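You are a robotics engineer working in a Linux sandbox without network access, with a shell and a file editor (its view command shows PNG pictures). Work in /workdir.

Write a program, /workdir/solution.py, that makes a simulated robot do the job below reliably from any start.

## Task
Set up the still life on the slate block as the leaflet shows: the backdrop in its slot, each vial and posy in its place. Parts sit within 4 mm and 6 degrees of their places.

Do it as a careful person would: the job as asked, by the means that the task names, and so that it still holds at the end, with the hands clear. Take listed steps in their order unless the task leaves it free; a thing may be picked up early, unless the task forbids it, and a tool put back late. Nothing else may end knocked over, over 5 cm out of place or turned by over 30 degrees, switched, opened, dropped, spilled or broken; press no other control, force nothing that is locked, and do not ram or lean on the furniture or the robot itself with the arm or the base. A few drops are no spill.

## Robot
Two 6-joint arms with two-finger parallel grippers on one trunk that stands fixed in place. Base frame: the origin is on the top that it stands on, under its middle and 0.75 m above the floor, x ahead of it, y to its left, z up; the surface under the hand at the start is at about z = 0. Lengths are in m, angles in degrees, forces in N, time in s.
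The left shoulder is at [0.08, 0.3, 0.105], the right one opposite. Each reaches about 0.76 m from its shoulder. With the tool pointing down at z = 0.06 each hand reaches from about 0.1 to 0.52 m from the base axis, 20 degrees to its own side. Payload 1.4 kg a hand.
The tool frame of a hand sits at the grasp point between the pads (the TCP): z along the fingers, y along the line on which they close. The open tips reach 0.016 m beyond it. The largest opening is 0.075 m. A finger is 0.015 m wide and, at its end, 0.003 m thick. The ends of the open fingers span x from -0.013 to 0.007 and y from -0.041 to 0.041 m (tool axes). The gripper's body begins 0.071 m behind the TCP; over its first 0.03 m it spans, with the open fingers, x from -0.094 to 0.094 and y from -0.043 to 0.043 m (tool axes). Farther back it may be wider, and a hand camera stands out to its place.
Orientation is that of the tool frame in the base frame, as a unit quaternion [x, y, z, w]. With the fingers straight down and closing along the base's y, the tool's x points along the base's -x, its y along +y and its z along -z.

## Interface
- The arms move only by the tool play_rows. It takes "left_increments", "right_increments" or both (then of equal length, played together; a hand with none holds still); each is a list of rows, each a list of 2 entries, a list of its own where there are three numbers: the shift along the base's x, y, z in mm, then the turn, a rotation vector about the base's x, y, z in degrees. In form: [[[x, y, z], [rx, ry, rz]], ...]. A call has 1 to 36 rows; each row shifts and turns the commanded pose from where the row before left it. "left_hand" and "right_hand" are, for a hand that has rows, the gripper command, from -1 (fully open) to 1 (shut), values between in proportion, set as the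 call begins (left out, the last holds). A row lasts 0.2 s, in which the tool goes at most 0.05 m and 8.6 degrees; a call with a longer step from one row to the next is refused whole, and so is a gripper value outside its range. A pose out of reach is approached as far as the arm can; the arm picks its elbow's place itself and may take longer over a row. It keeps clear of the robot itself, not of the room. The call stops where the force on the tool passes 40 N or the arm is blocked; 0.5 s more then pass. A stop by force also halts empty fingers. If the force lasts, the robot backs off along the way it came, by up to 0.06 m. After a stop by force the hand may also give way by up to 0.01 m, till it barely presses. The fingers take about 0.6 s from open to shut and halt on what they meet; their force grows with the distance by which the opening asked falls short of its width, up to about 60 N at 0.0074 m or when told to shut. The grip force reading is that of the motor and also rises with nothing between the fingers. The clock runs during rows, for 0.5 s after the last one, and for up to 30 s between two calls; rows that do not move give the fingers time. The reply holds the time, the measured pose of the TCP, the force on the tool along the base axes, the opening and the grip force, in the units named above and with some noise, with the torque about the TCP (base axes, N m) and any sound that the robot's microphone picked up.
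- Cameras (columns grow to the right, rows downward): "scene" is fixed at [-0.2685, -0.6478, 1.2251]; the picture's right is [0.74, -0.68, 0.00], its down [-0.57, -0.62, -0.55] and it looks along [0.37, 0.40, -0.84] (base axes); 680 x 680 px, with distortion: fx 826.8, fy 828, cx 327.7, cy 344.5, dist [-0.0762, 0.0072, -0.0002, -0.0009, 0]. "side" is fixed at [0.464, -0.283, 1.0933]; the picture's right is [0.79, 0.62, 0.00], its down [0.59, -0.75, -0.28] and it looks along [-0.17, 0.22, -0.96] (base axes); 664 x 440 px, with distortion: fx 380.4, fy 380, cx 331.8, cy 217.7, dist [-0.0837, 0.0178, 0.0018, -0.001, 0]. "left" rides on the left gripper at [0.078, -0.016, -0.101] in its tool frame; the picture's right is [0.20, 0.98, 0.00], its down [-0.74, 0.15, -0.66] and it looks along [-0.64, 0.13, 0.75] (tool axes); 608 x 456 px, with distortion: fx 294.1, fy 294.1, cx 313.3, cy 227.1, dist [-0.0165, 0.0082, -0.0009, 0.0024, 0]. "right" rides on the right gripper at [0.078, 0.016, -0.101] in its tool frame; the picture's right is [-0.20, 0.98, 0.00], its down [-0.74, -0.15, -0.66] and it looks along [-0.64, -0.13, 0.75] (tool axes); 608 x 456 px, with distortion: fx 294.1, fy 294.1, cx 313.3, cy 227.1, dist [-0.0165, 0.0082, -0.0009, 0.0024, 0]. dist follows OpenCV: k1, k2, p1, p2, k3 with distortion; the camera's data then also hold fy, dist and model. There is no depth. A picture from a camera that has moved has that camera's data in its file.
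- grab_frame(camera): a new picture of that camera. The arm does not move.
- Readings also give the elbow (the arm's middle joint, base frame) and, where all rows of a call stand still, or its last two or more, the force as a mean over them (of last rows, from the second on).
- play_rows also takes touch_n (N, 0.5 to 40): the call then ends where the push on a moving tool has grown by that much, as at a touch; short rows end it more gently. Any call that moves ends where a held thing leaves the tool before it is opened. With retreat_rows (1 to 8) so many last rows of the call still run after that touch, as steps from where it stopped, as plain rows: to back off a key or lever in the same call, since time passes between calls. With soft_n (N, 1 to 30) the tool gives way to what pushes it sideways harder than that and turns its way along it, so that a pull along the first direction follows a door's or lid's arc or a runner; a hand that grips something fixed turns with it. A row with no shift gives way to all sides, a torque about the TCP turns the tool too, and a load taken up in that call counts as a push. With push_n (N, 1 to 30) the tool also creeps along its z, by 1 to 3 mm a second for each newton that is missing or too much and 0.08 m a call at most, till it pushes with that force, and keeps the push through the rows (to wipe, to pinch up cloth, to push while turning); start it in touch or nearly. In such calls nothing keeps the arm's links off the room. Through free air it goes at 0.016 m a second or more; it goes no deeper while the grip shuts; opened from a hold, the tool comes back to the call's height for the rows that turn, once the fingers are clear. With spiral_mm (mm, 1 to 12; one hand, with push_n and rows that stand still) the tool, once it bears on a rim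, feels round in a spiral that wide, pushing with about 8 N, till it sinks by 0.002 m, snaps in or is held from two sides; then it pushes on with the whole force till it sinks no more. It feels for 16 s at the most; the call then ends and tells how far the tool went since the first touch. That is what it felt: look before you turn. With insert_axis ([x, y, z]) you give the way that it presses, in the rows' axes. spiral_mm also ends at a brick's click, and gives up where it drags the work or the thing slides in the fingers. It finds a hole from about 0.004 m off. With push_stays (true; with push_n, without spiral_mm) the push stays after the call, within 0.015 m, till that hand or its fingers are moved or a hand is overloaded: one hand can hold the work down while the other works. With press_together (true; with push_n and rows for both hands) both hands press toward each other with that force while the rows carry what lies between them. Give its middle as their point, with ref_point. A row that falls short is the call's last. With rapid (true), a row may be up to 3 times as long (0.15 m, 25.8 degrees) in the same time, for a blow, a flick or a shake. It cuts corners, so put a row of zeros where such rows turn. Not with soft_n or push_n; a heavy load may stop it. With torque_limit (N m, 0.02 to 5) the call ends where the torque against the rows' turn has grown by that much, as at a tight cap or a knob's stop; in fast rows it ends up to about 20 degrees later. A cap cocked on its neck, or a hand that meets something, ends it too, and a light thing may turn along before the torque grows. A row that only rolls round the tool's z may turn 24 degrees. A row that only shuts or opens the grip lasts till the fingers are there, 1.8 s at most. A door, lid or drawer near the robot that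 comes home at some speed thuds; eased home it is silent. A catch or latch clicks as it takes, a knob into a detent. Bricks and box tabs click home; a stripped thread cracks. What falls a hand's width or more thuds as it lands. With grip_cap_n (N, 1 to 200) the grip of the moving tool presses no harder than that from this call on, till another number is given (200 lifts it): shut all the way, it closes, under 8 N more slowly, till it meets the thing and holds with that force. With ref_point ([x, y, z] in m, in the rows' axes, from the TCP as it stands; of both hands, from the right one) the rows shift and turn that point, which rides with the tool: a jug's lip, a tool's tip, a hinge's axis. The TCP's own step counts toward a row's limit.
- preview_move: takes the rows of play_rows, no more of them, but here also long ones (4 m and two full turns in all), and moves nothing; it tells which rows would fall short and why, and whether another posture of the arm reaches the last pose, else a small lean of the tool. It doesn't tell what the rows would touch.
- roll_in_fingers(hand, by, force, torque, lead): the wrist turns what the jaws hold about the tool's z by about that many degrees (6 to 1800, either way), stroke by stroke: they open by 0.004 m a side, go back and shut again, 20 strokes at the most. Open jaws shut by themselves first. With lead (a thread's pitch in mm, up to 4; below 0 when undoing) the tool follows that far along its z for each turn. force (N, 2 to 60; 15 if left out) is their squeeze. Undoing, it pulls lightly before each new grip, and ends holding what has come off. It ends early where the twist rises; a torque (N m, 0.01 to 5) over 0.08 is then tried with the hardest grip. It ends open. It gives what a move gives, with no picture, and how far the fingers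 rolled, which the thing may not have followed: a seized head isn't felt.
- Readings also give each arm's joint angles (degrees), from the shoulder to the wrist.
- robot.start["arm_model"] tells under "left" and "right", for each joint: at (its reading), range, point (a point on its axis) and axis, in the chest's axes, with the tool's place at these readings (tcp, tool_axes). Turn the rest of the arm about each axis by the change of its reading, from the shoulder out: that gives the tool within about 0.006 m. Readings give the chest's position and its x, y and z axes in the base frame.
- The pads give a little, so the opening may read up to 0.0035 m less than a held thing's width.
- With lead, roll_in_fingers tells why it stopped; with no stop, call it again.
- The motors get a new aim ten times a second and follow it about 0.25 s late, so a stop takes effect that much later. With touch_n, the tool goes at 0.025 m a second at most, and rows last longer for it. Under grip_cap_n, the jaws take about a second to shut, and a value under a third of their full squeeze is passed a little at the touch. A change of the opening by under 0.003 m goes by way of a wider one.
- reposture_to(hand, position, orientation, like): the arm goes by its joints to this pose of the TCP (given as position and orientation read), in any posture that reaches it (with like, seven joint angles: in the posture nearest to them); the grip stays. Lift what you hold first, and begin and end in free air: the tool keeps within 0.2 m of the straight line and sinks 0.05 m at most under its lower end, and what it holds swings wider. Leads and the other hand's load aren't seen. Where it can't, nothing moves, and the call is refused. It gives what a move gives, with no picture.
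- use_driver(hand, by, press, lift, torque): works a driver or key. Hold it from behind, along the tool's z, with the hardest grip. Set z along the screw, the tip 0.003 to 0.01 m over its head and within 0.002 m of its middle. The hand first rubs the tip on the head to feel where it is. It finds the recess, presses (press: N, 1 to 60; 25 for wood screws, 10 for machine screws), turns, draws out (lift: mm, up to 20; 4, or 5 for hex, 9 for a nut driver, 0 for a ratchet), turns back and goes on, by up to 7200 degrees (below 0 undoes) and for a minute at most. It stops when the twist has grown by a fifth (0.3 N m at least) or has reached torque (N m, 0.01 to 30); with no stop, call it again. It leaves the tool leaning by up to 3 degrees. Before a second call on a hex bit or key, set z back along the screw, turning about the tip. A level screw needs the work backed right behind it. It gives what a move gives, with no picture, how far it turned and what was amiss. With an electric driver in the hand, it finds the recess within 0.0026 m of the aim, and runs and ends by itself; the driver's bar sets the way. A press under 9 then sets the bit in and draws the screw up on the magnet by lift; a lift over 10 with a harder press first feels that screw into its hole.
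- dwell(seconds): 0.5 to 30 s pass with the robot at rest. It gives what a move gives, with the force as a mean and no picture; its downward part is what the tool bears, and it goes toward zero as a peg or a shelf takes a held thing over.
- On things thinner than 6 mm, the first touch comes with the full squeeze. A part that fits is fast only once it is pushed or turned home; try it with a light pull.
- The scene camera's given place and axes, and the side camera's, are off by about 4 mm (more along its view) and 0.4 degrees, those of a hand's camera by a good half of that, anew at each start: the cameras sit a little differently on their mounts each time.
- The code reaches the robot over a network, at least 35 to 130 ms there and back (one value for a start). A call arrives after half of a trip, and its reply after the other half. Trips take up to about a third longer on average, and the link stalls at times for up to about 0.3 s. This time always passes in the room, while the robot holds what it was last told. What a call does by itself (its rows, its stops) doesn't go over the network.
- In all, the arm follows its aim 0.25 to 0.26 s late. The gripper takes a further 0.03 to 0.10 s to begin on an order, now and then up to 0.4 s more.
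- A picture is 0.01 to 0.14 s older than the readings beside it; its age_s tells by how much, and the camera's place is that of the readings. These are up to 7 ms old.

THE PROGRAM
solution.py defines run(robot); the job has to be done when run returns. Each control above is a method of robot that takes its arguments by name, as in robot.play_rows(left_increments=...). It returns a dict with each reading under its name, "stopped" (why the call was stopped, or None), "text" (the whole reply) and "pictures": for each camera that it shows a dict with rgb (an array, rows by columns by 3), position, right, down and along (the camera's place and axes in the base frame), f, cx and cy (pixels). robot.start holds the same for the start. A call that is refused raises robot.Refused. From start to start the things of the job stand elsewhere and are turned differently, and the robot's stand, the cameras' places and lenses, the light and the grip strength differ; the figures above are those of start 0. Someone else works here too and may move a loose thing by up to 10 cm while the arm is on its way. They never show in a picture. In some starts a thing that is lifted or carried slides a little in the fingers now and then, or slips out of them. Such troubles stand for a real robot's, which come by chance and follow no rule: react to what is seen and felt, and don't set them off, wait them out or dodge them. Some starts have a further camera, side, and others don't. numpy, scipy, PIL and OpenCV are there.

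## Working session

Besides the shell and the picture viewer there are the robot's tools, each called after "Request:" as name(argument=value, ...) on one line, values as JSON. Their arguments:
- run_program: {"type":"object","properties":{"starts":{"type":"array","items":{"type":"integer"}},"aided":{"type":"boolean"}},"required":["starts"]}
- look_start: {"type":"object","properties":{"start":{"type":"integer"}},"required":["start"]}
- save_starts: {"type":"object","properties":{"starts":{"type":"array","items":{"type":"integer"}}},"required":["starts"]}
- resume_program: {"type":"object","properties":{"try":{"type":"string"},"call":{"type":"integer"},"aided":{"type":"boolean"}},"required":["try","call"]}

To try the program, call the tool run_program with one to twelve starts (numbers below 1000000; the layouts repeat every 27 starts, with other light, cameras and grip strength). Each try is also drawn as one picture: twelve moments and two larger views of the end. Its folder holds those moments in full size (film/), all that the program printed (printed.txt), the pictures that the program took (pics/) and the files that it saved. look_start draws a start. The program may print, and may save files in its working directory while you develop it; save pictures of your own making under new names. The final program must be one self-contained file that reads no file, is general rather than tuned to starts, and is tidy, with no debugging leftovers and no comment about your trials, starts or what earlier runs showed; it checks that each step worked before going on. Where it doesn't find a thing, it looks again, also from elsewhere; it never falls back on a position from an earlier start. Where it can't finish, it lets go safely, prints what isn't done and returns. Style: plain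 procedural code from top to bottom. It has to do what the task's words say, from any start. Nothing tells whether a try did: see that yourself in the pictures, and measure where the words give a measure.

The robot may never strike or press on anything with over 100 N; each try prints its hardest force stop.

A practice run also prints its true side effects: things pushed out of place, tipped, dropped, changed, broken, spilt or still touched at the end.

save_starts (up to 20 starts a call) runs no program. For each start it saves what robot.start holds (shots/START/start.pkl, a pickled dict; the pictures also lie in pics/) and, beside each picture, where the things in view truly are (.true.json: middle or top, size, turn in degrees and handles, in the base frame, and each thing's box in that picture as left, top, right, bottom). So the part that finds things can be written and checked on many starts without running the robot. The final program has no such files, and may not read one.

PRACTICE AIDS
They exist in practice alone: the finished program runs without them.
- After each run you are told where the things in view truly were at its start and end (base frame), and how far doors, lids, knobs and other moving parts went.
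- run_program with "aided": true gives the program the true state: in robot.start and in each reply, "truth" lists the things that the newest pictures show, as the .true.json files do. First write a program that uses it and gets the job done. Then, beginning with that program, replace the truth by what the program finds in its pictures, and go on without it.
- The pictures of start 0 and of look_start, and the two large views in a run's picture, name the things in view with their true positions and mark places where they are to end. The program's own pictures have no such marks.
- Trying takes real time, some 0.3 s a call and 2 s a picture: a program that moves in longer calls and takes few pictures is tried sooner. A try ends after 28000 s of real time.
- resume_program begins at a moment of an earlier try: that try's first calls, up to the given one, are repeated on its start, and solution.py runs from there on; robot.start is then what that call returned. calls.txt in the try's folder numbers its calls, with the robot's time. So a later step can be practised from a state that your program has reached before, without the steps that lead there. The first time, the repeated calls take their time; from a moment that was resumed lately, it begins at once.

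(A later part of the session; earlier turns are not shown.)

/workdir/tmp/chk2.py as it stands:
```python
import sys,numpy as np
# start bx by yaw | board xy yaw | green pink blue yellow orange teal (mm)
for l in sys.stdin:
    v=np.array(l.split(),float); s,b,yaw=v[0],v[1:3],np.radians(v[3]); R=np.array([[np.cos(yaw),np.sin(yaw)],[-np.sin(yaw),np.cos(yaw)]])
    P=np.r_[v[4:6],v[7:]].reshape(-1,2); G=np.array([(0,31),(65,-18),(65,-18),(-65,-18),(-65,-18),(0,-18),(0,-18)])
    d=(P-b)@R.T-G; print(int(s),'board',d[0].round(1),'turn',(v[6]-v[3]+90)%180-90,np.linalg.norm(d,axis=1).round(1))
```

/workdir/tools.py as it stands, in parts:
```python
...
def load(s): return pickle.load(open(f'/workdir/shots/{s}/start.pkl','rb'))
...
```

```bash
cd /workdir; sed -n 255,332p src/d_see.py; python tmp/chk2.py <<'E'
514 304 -91 145 286 -116 -35 262 -39 263 -39 368 -114 368 -114 315 -76 315 -76
542 196 -172 116 168 -185 -64 183 -105 183 -106 240 -222 241 -223 212 -164 213 -165
572 306 -131 -18 314 -102 -18 362 -168 361 -168 239 -128 239 -128 300 -149 302 -148
600 335 -269 39 316 -244 -141 397 -242 398 -241 296 -324 296 -324 346 -283 348 -283
629 316 -240 173 312 -271 173 253 -215 252 -216 382 -230 383 -229 318 -223 318 -222
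658 392 -129 -101 423 -136 -101 362 -189 363 -192 387 -62 386 -64 374 -125 374 -124
686 329 -171 -90 361 -171 -90 310 -236 311 -236 311 -107 310 -107 311 -171 312 -170
714 406 -242 -137 426 -265 43 346 -273 346 -273 441 -185 442 -184 394 -229 393 -229
769 231 -74 100 200 -78 -80 237 -7 238 -8 259 -135 259 -135 248 -71 249 -72
E
```

```text
    return frame(about(2, np.radians(yaws))[None], places[:, None]).reshape(-1, 4, 4)


def grid(x, y, step):
    return np.stack(np.meshgrid(np.arange(*x, step), np.arange(*y, step), [0.0]), -1).reshape(-1, 3)


def coloured_places(views, key, table, z, count):
    """The spots at this height over the table that most look like the colour."""
    places = grid(*WORKSPACE, 0.006)
    places = places[on_table(table, places, 0.025)] + z * UP
    total, seen = 0.0, 0.5
    for view in views:
        uv = project(view, places)
        free = uncovered(view, uv)
        total, seen = total + sample(feature_map(view, key), uv) * free, seen + free
    return places[np.argsort(-total / seen)[:count]]


def slate_places(views):
    """The spots that are bluer and darker than most."""
    places = grid(*WORKSPACE, 0.012) + BLOCK_TOP * UP
    places = places[np.linalg.norm(places, axis=1) < 0.7]
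    total, seen = 0.0, 0.5
    for view in views:
        uv = project(view, places)
        free = uncovered(view, uv)
        slate = sample(feature_map(view, "pale"), uv) + 0.3 * sample(feature_map(view, "dark"), uv)
        if free.any():
            total, seen = total + np.clip(slate - np.median(slate[free]), 0, 1.5) * free, seen + free
    return places[np.argsort(-total / seen)[:900]]


def find_table(views):
    poses = level_poses(grid((0.0, 0.5), (-0.4, 0.4), 0.02), np.arange(-150, -29, 2.5))
    feet = np.einsum("nij,nki->nkj", poses[:, :2, :2], np.array([[0.06, 0.3], [0.06, -0.3], [0, 0]]) - poses[:, None, :2, 3])
    poses = poses[(abs(feet) < TABLE_HALF).all((1, 2))]
    return search(views, "table", poses, np.diag([0.015, 0.015, 0, 0, 0, 0.025]), gap=0.025)


def likely_poses(views, name, table):
    """Poses from which to search for a thing as it stands or lies on the table, how far to vary them, and how coarsely."""
    if name == "leaflet":
        poses = table @ level_poses(grid((-0.45, 0.45), (-0.1, 0.33), 0.02), np.arange(-30, 31, 5))
        return poses, (0.015, 0.015, 0, 0, 0, 0.06), 0.025
    if name == "block":
        return level_poses(slate_places(views), np.arange(0, 360, 8)), (0.008, 0.008, 0, 0, 0, 0.08), 0.012
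    if name == "board":
        places = coloured_places(views, "wood", table, 0.015, 700)[:, None] + grid((-0.03, 0.04), (-0.03, 0.04), 0.01)
        places = 0.012 * np.unique(np.round(places.reshape(-1, 3) / 0.012), axis=0)
        return level_poses(places, np.arange(0, 180, 7.5), 0.006), (0.008, 0.008, 0, 0.01, 0, 0.08), 0.015
    if name in VIALS:
        return level_poses(coloured_places(views, name, table, VIAL_HEIGHT[name] / 2, 400), [0]), (0.005, 0.005, 0, 0, 0, 0), 0.012
    poses = level_poses(coloured_places(views, name, table, 0.022, 120), np.arange(0, 360, 3))
    return lying(poses, 0.02, POSY_HEAD), (0, 0.005, 0.008, 0.04, 0, 0), 0.012


def find_anywhere(views, name, table):
    """The best matches for a thing, one after the other, each away from those before."""
    poses, spread, gap = likely_poses(views, name, table)
    while len(poses):
        pose = search(views, name, poses, np.diag(spread), frame(position=0.12 * UP * (name in POSIES)), gap)[0]
        yield pose
        poses = poses[np.linalg.norm((poses - pose) @ [0.05, 0, 0, 1], axis=1) > 0.06]


def find_near(views, name, old):
    """The best match for a thing that has been pushed along the table."""
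    poses = old @ level_poses(grid((-0.12, 0.13), (-0.12, 0.13), 0.012), np.arange(-30, 31, 10))
    return search(views, name, poses, np.diag([0.01, 0.01, 0, 0, 0, 0.1]))


def find_rest(views, posies):
    """The best match for the stem rest, near the ends of the posies' stems and across them."""
    middle = np.median(posies, 0)
    return find_near(views, "rest", flat_frame(*middle[:2, 3], yaw_of(middle[:3, 2])))[0]


514 board [ 0.4 -0.2] turn 0.0 [0.5 0.9 1.9 0.6 0.6 0.7 0.7]
542 board [ 0.6 -0.1] turn 0.0 [0.6 1.  0.8 0.9 0.6 0.2 1.2]
572 board [-1.4 -0.9] turn 0.0 [1.7 0.3 1.3 0.4 0.4 1.  1.6]
600 board [1.  0.4] turn 0.0 [1.  0.2 1.6 0.2 0.2 0.3 1.7]
629 board [0.2 0.3] turn 0.0 [0.3 1.  2.5 0.7 1.1 0.9 0.2]
658 board [1.  0.8] turn 0.0 [1.2 0.4 2.8 0.4 2.4 0.7 1.6]
686 board [0. 1.] turn 0.0 [1.  1.  0.  1.  1.4 0.  1.4]
714 board [ 1.1 -0.5] turn 0.0 [1.2 0.2 0.2 0.6 0.9 0.3 0.7]
769 board [1.4 0.2] turn 0.0 [1.5 0.5 1.3 1.  1.  0.7 1.2]
```

```bash
cd /workdir && cat tools.py && python - <<'E'
exec(open('/workdir/an.py').read())
ims=[]
for s in (751,184,238):
    S=load(s); print(s,S['left_position'],S['left_orientation'],S['left_joint angles'],S['right_position'],S['pictures']['scene']['position'])
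    ims+=[cv2.resize(np.array(S['pictures'][c]['rgb'],np.uint8),(440,360)) for c in ('scene','side','left')]
cv2.imwrite('/workdir/tmp/m22.png',np.vstack([np.hstack(ims[i:i+3]) for i in (0,3,6)])[...,::-1])
E
sed -n 1,30p src/d_see.py | grep -n "WORKSPACE\|CONTRASTS" ; sed -n 120,135p src/d_see.py
```

```text
import pickle, json, numpy as np, cv2, glob, os
def load(s): return pickle.load(open(f'/workdir/shots/{s}/start.pkl','rb'))
def truth(s):
    out={}
    for f in glob.glob(f'/workdir/shots/{s}/pics/*.true.json'):
        for t in json.load(open(f))['things']:
            out[(t['name'],tuple(t['centre']))]=t
    return list(out.values())
def mont(ims,cols,name,scale=1.0):
    h=max(i.shape[0] for i in ims); w=max(i.shape[1] for i in ims)
    rows=(len(ims)+cols-1)//cols
    M=np.zeros((rows*h,cols*w,3),np.uint8)
    for k,i in enumerate(ims):
        if i.ndim==2: i=np.dstack([i]*3)
        M[(k//cols)*h:(k//cols)*h+i.shape[0],(k%cols)*w:(k%cols)*w+i.shape[1]]=i
    if scale!=1: M=cv2.resize(M,None,fx=scale,fy=scale,interpolation=cv2.INTER_AREA if scale<1 else cv2.INTER_CUBIC)
    cv2.imwrite('/workdir/tmp/'+name,M[...,::-1])
import sys; sys.path.insert(0,'/workdir/src')
NAMES={'slate block':'block','backdrop board':'board','short glass vial':'green','medium glass vial':'blue','tall glass vial':'orange','pink dried posy':'pink','teal dried posy':'teal','yellow dried posy':'yellow','stem rest':'rest','still life leaflet':'leaflet','slotted block':'holder'}
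def true_world(T):
    from a_kin import flat_frame,frame,about
    if isinstance(T,int): T=truth(T)
    W={}; bd=[t for t in T if t['name']=='clear pane']
    for t in T:
        n=NAMES.get(t['name']); c=t['centre']
        if n is None or (n=='holder' and (c[1]>0.6 or c[0]<0.05)): continue
        P=flat_frame(c[0],c[1],np.radians(t['yaw']))
        if n=='board': P[2,3]=0.006
        if 'posy' in t['name']: P=P@frame(about(1,np.pi/2),(-0.105,0,0.02))
        W[n]=P
    return W
LAY=[s for s in range(27) if s!=22]
def perr(n,P,T):
    from a_kin import apply,inverse
    c=(0,0,.105) if n in('pink','teal','yellow') else (0,0,0)
    d=np.linalg.norm((apply(P,c)-apply(T,c))[:2])*1000
    if n in('blue','green','orange'): return d,0
    k=2 if n in('pink','teal','yellow') else 0
    x=P[:3,k]@T[:3,k]
    if n in('board','rest','holder'): x=abs(x)
    return d,np.degrees(np.arccos(np.clip(x,-1,1)))

def read_joints(hand, reply):
    angles = np.delete(reply[hand + "_joint angles"], 2) - np.array([0, 0, 90, 0, 90, 0])
    return np.radians(angles) * {"left": np.array([-1, 1, 1, 1, 1, -1]), "right": np.array([1, 1, 1, 1, -1, 1])}[hand]
def full_world(s):
    TB={**pickle.load(open('/workdir/tmp/tables0.pkl','rb')),**pickle.load(open('/workdir/tmp/tables1.pkl','rb'))}
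    W=true_world(s); W['table']=TB[s]['table']
    for n in TB[s]: W.setdefault(n,TB[s][n])
    return W
np.set_printoptions(precision=2,suppress=True,linewidth=190)
751 [0.31, 0.2958, 0.2913] [0.008, 0.969, -0.005, 0.245] [0.7, -9.2, 0.0, 74.2, 86.6, 89.5, -0.2] [0.3971, -0.2941, 0.1251] [-0.57 -0.84  1.2 ]
184 [0.3122, 0.3004, 0.2895] [-0.007, 0.97, 0.001, 0.241] [0.0, -8.6, 0.0, 74.1, 86.6, 90.4, 0.8] [0.3974, -0.2939, 0.1254] [ 0.94 -0.23  0.86]
238 [0.3886, 0.2206, 0.1229] [-0.003, 1.0, 0.01, -0.014] [12.3, 26.3, 0.0, 72.9, 82.6, 90.7, 12.6] [0.3973, -0.2938, 0.1159] [-0.05 -0.37  0.89]
7:CONTRASTS = {"dark": (-1, -1, -1), "light": (1.4, 1.4, 1.4), "pale": (-8, 0, 8), "warm": (3.3, 0, -3.3),
14:WORKSPACE = (-0.05, 0.8), (-0.9, 0.9)
20:    if key in CONTRASTS:
21:        return np.log(rgb + 12) @ np.array(CONTRASTS[key], np.float32)
        return (rectangle((0, 0, BLOCK_TOP), (BLOCK_HALF[0], 0, 0), (0, BLOCK_HALF[1], 0), (5, 2), "pale") + hole_rings(4)
                + rectangle((0, SLOT_Y, BLOCK_TOP), (SLOT_HALF[0], 0, 0), (0, SLOT_HALF[1], 0), (5, 1), "dark")[:1])
    if kind == "board":
        return rectangle((0, 0, BOARD_HEIGHT / 2), (BOARD_HALF, 0, 0), (0, 0, BOARD_HEIGHT / 2), (6, 6), "pale")[1:] + [
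            stroke((s * 0.05, 0, 0), (s * 0.09, 0, 0), (0, 0, -1), 1, "pale") for s in (-1, 1)] + [
            stroke((-0.04, s * 0.032, 0.003), (0.04, s * 0.032, 0.003), (0, s * 0.8, -0.6), 3, "wood") for s in (-1, 1)]
    if kind == "leaflet":
        return rectangle((0, -0.023, 0.1325), (0.21, 0, 0), (0, 0.0735, 0.1325), (8, 6), "paper")
    if kind == "table":
        return rectangle((0, 0, 0), (TABLE_HALF[0] - 0.008, 0, 0), (0, TABLE_HALF[1] - 0.008, 0), (18, 10), "light")
    return rectangle((0, 0, 0.012), (0.013, 0, 0), (0, 0.1, 0), (2, 8), "redder")


def facing(poses, eye):
    """The turn about a round thing's own axis that has it seen from along -y."""
    local = np.einsum("...ij,...i->...j", poses[..., :3, :3], eye - poses[..., :3, 3])
```

View /workdir/tmp/m22.png

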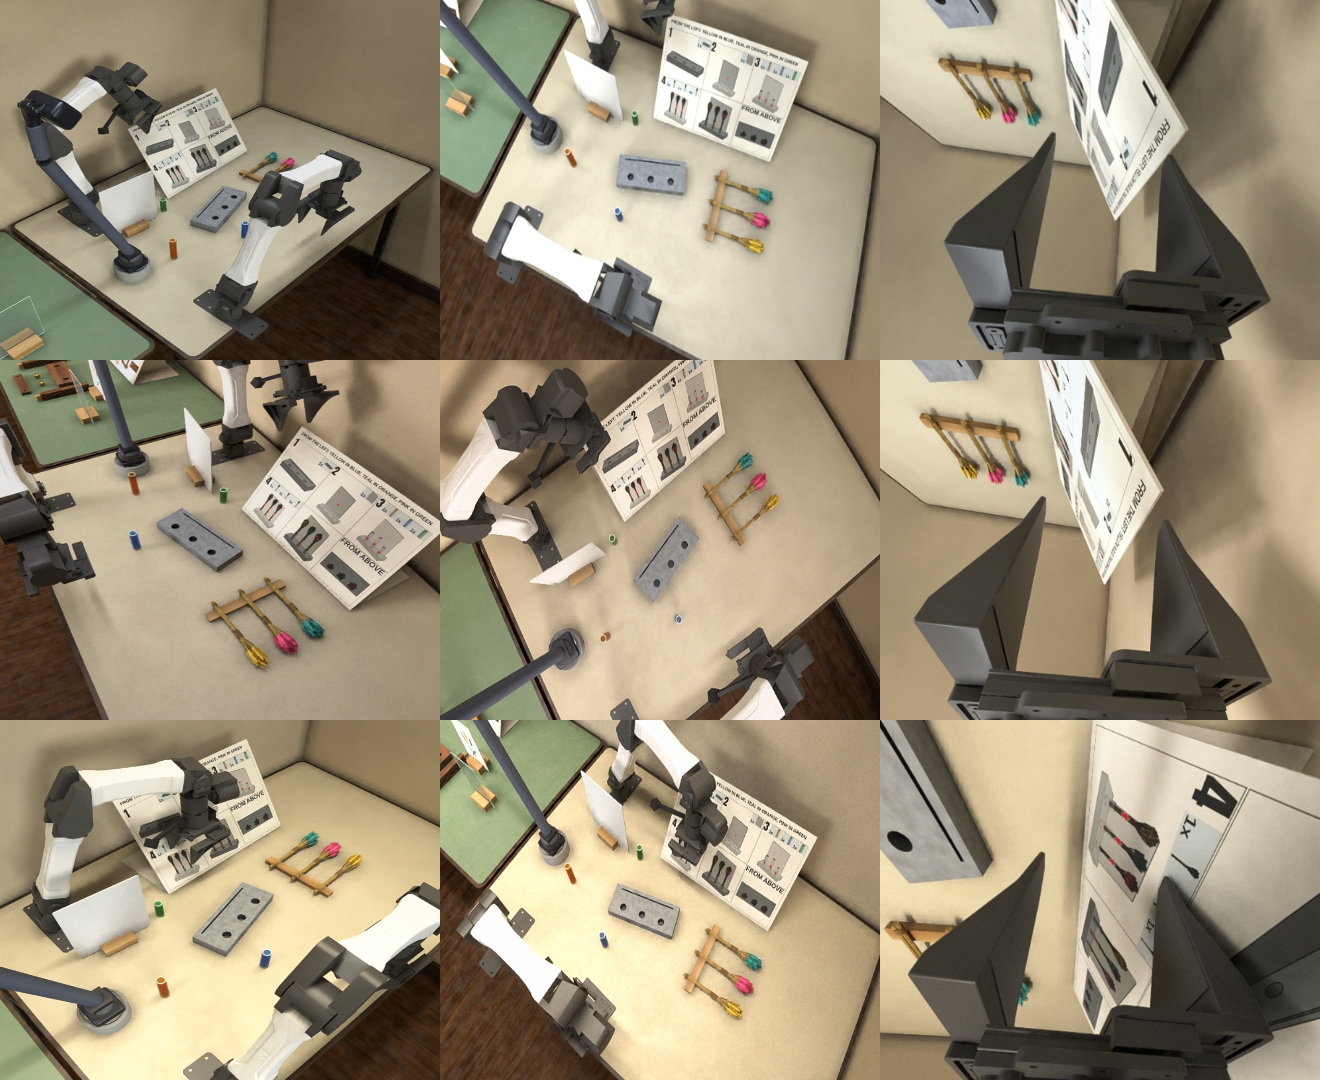

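```bash
cd /workdir && wc -l src/*.py && cat src/c_room.py
```

```text
   143 src/a_kin.py
    40 src/b_cam.py
   186 src/c_room.py
   447 src/d_see.py
   287 src/e_plan.py
   237 src/f_move.py
   405 src/g_map.py
   459 src/h_hand.py
   174 src/i_run.py
  2378 total
from a_kin import *
from b_cam import *
# ---------------------------------------------------------------- the parts and their places

BLOCK_HALF = np.array([0.11, 0.043])
BLOCK_TOP, BLOCK_FLOOR = 0.03, 0.008
HOLE_PITCH, HOLE_Y, HOLE_RADIUS = 0.065, -0.018, 0.01012
SLOT_Y, SLOT_HALF = 0.031, np.array([0.0908, 0.0018])
BOARD_HALF, BOARD_HEIGHT, BOARD_THICK = 0.09, 0.22, 0.003
VIAL_RADIUS, VIAL_FLOOR, RIM_RADIUS, RIM_HALF = 0.01, 0.005, 0.0086, 0.001
VIAL_HEIGHT = {"blue": 0.072, "orange": 0.088, "green": 0.056}
STEM_RADIUS, POSY_HEAD, POSY_RESTING, POSY_SLOPE = 0.0055, 0.175, 0.014, 0.085
TABLE_HALF = np.array([0.6, 0.4])

# The leaflet, seen with the backdrop behind: from the left, yellow in blue, teal in orange, pink in green.
COLUMN = {"blue": -1, "orange": 0, "green": 1, "yellow": -1, "teal": 0, "pink": 1}
VIALS, POSIES = ("blue", "orange", "green"), ("yellow", "teal", "pink")
VIAL_OF = dict(zip(POSIES, VIALS))
THINGS = ("block", "board") + VIALS + POSIES


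def kind_of(name):
    return "vial" if name in VIALS else "posy" if name in POSIES else name


def title_of(name):
    return f"{name} {kind_of(name)}" if name in COLUMN else name


def middle_of(name):
    return UP * {"board": BOARD_HEIGHT / 2, "block": BLOCK_TOP, "posy": 0.105}.get(kind_of(name), VIAL_HEIGHT.get(name, 0) / 2)


def place_of(name, block):
    """Where a part's frame (at its foot, z along it) is to end."""
    if name == "board":
        return block @ frame(position=(0, SLOT_Y, BLOCK_FLOOR))
    return block @ frame(position=(COLUMN[name] * HOLE_PITCH, HOLE_Y, BLOCK_FLOOR + VIAL_FLOOR * (name in POSIES)))


def holder_of(board):
    return flat_frame(*board[:2, 3], yaw_of(board[:3, 0]))


def lying(pose, height, back, slope=0.0):
    """The frame of a long part that lies along a level pose's x, with its foot so far back."""
    return pose @ frame(about(1, np.pi / 2 - slope), (0, 0, height)) @ frame(position=(0, 0, -back))


def stands(pose):
    return pose[2, 2] > 0.5


def end_for_end(name, pose):
    return pose @ frame(about(1, np.pi), 2 * middle_of(name))


def on_table(table, points, margin=0.0):
    return (abs(apply(inverse(table), points)[..., :2]) < TABLE_HALF - margin).all(-1)


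# ---------------------------------------------------------------- room for the arm

FINGER_BALLS = 0.001 * np.array([(x, y, z, r) for z, y, r, row in (
    (13, 1.5, 3.5, (0,)), (6, 2, 3.5, (1, -5)), (-2, 2.5, 4, (1, -5, -11)), (-11, 3.5, 5, (0, -10, -20)),
    (-21, 6.5, 7.5, (-2, -15, -28)), (-34, 10, 10.5, (-5, -22, -40)), (-50, 12, 13, (-7, -30, -55)),
    (-61, 12, 13, (-60, -81)), (-72, 11, 13, (-8, -44, -80))) for x in row])
PALM_BALLS = 0.001 * np.array(
    [(x, y, -78, 13) for x in (-8, -26, -44, -62, -80) for y in (-31, 31)]
    + [(x, y, -78, 13) for x in (-8, -80) for y in (-10, 10)]
    + [(-76, y, -100, 17) for y in (-9, 9)] + [(-12, y, -92, 12) for y in (-26, 0, 26)]
    + [(-44, 0, z, 31) for z in (-100, -122, -144, -166)]
    + [(x, 0, -118, 14) for x in (0, 20, 40, 60)])
ARM_BALLS = ((1, [(0, 0, 0.16, 0.04), (0, 0, 0.21, 0.04)]),
             (2, [(0, 0, 0, 0.055)] + [(x, 0, 0.06, 0.036) for x in (0.04, 0.08, 0.12, 0.16, 0.2)]),
             (3, [(0, 0, 0, 0.044), (0.03, 0, 0.01, 0.036), (0.072, 0, 0.055, 0.035), (0.072, 0, 0.08, 0.036)]))


def slab(pose, centre, half, rounding=0.0):
    """An obstacle: a box grown by a radius."""
    pose = pose @ frame(position=centre)
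    span = np.abs(pose[:3, :3]) @ half + rounding
    return pose[:3, :3], pose[:3, 3], np.asarray(half, float), rounding, span


def rod(a, b, radius):
    along = unit(np.subtract(b, a))
    side = unit(np.cross(along, [0.36, 0.8, 0.48]))
    pose = frame(np.array([side, np.cross(along, side), along]).T, np.add(a, b) / 2)
    return slab(pose, (0, 0, 0), (0, 0, np.linalg.norm(np.subtract(b, a)) / 2), radius)


def grown(solid, by):
    return (*solid[:3], solid[3] + by, solid[4] + by)


def solids(name, pose):
    kind = kind_of(name)
    if kind == "vial":
        return [slab(pose, (0, 0, VIAL_HEIGHT[name] / 2), (0.004, 0.004, VIAL_HEIGHT[name] / 2 - 0.005), 0.006)]
    if kind == "posy":
        return [slab(pose, (0, 0, 0.075), (0, 0, 0.07), 0.008), slab(pose, (0, 0, 0.175), (0, 0, 0.02), 0.027)]
    if kind == "leaflet":
        return [slab(pose @ frame(about(0, -0.505), (0, -0.023, 0.1325)), (0, 0.02, 0), (0.21, 0.02, 0.151), 0.004),
                slab(pose, (0, 0.05, 0.07), (0.21, 0.047, 0.07), 0.004)]
    if kind == "table":
        return [slab(pose, (0, 0.91, 1), (2, 0.5, 1.5)), slab(pose, (1.11, 0, 1), (0.5, 2, 1.5)),
                slab(pose, (-1.22, 0, 0), (0.5, 0.5, 0.27))]
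    if kind == "unseen":
        return [slab(pose, (1.22, 0, 0), (1, 2, 0.24)), slab(np.eye(4), (1, 0, 0), (1, 2, 0.1))]
    centre, half = {"block": ((0, 0, 0.015), (0.11, 0.043, 0.015)), "board": ((0, 0, 0.11), (0.09, 0.002, 0.11)),
                    "holder": ((0, 0, 0.013), (0.04, 0.03, 0.013)), "rest": ((0, 0, 0.007), (0.012, 0.1, 0.0075))}[kind]
    return [slab(pose, centre, half)]


def part_balls(name):
    """Balls that cover a carried part, in its own frame."""
    if name in VIALS:
        return np.array([(0, 0, z, 0.011) for z in np.linspace(0.009, VIAL_HEIGHT[name] - 0.009, 6)])
    if name in POSIES:
        return np.array([(0, 0, z, 0.007) for z in np.arange(0.005, 0.135, 0.012)]
                        + [(0, 0, z, 0.023) for z in (0.155, 0.173, 0.191)])
    return np.array([(x, 0, z, 0.004) for x in np.linspace(-0.087, 0.087, 11) for z in np.linspace(0.003, 0.217, 12)
                     if abs(x) > 0.08 or z < 0.01 or z > 0.21 or abs(abs(x) - 0.035) < 0.005])


def body_solids(hand, other_q, berth=0.0):
    """The arms' feet, and with an extra berth the trunk and the other arm."""
    rotations, points, tool = chain(OTHER[hand], other_q)
    feet = [rod((0, 0, 0), (0, 0, 0.06), 0.057), rod(FOOT[hand], FOOT[hand] + [0, 0, 0.1], 0.06),
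            *[slab(np.eye(4), foot, (0.037, 0.1, 0.066), 0.005) for foot in FOOT.values()]]
    trunk = [rod((-0.01, 0, 0.11), (-0.161, 0, 0.544), 0.03), rod((-0.161, 0, 0.56), (-0.113, 0, 0.669), 0.08)]
    arm = [rod(points[0], points[1], 0.06), rod(points[1], points[2], 0.056),
           rod(points[2] + rotations[2] @ [0.03, 0, 0.06], points[3], 0.046),
           rod(points[4], points[4] + rotations[3] @ [0, 0, 0.08], 0.04),
           rod(points[3], apply(tool, (-0.044, 0, -0.1)), 0.046),
           slab(tool, (-0.044, 0, -0.07), (0.046, 0.06, 0.03), 0.004),
           slab(tool, (-0.02, 0, -0.014), (0.024, 0.045, 0.028), 0.004),
           rod(apply(tool, (0, 0, -0.12)), apply(tool, (0.083, 0, -0.107)), 0.034)]
    return feet + [grown(solid, berth / 2) for solid in trunk] + [grown(solid, berth) for solid in arm]


def arm_balls(hand, q, width, load):
    rotations, points, tool = chain(hand, q)
    finger = FINGER_BALLS + [0, width / 2, 0, 0]
    camera = np.r_[apply(MOUNT[hand], (0, 0, -0.007)), 0.02]
    balls = np.vstack([finger, finger * [1, -1, 1, 1], PALM_BALLS, camera, load])
    centres = [balls[:, :3] @ np.swapaxes(tool[:, :3, :3], 1, 2) + tool[:, None, :3, 3]]
    radii = [balls[:, 3]]
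    for k, link in ARM_BALLS:
        link = np.array(link)
        centres.append(link[:, :3] @ np.swapaxes(rotations[k], 1, 2) + points[k][:, None])
        radii.append(link[:, 3])
    return np.concatenate(centres, 1), np.concatenate(radii), len(balls), points


def gap_to_rod(centres, a, b):
    along, offset = (b - a)[:, None], centres - a[:, None]
    share = np.clip((offset * along).sum(-1) / (along * along).sum(-1), 0, 1)
    return np.linalg.norm(offset - share[..., None] * along, axis=-1)


def clearance(hand, q, obstacles, width, load=np.zeros((0, 4)), limit=0.04):
    """For each posture, the least gap between the arm with its load and the room, up to a limit."""
    q = np.atleast_2d(q)
    if len(q) > 500:
        return np.concatenate([clearance(hand, some, obstacles, width, load, limit) for some in np.array_split(q, 2)])
    centres, radii, in_hand, points = arm_balls(hand, q, width, load)
    gaps = np.minimum(centres[..., 2] - radii + 0.008 * (radii < 0.0036), limit)
    some = np.r_[0:in_hand - len(load):3, in_hand - len(load) - 1:in_hand]
    own = (gap_to_rod(centres[:, some], points[1], points[2]) - radii[some] - 0.045).min(1)
    some = np.r_[in_hand - len(load) - 1:in_hand]
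    own = np.minimum(own, (gap_to_rod(centres[:, some], centres[:, in_hand + 3], points[3]) - radii[some] - 0.035).min(1))
    ahead = unit((points[1] - points[0]) @ STAND[hand][:3, :3] * [1, 1, 0])
    own = np.minimum(own, np.einsum("ni,ni->n", points[4] - points[0], ahead) - 0.05)
    flat, flat_gaps = centres.reshape(-1, 3), gaps.reshape(-1)
    x, y, z = np.ascontiguousarray(flat.T, np.float32)
    reach = np.tile(radii + limit, len(centres)).astype(np.float32)
    for rotation, centre, half, rounding, span in obstacles:
        (cx, cy, cz), (sx, sy, sz) = centre.tolist(), span.tolist()
        near = np.flatnonzero(np.maximum(np.maximum(abs(x - cx) - sx, abs(y - cy) - sy), abs(z - cz) - sz) < reach)
        if len(near):
            beyond = np.maximum(np.abs((flat[near] - centre) @ rotation) - half, 0)
            gap = np.sqrt(np.einsum("ij,ij->i", beyond, beyond)) - rounding - reach[near] + limit
            flat_gaps[near] = np.minimum(flat_gaps[near], gap)
    return np.minimum(flat_gaps.reshape(gaps.shape).min(1), own)
```

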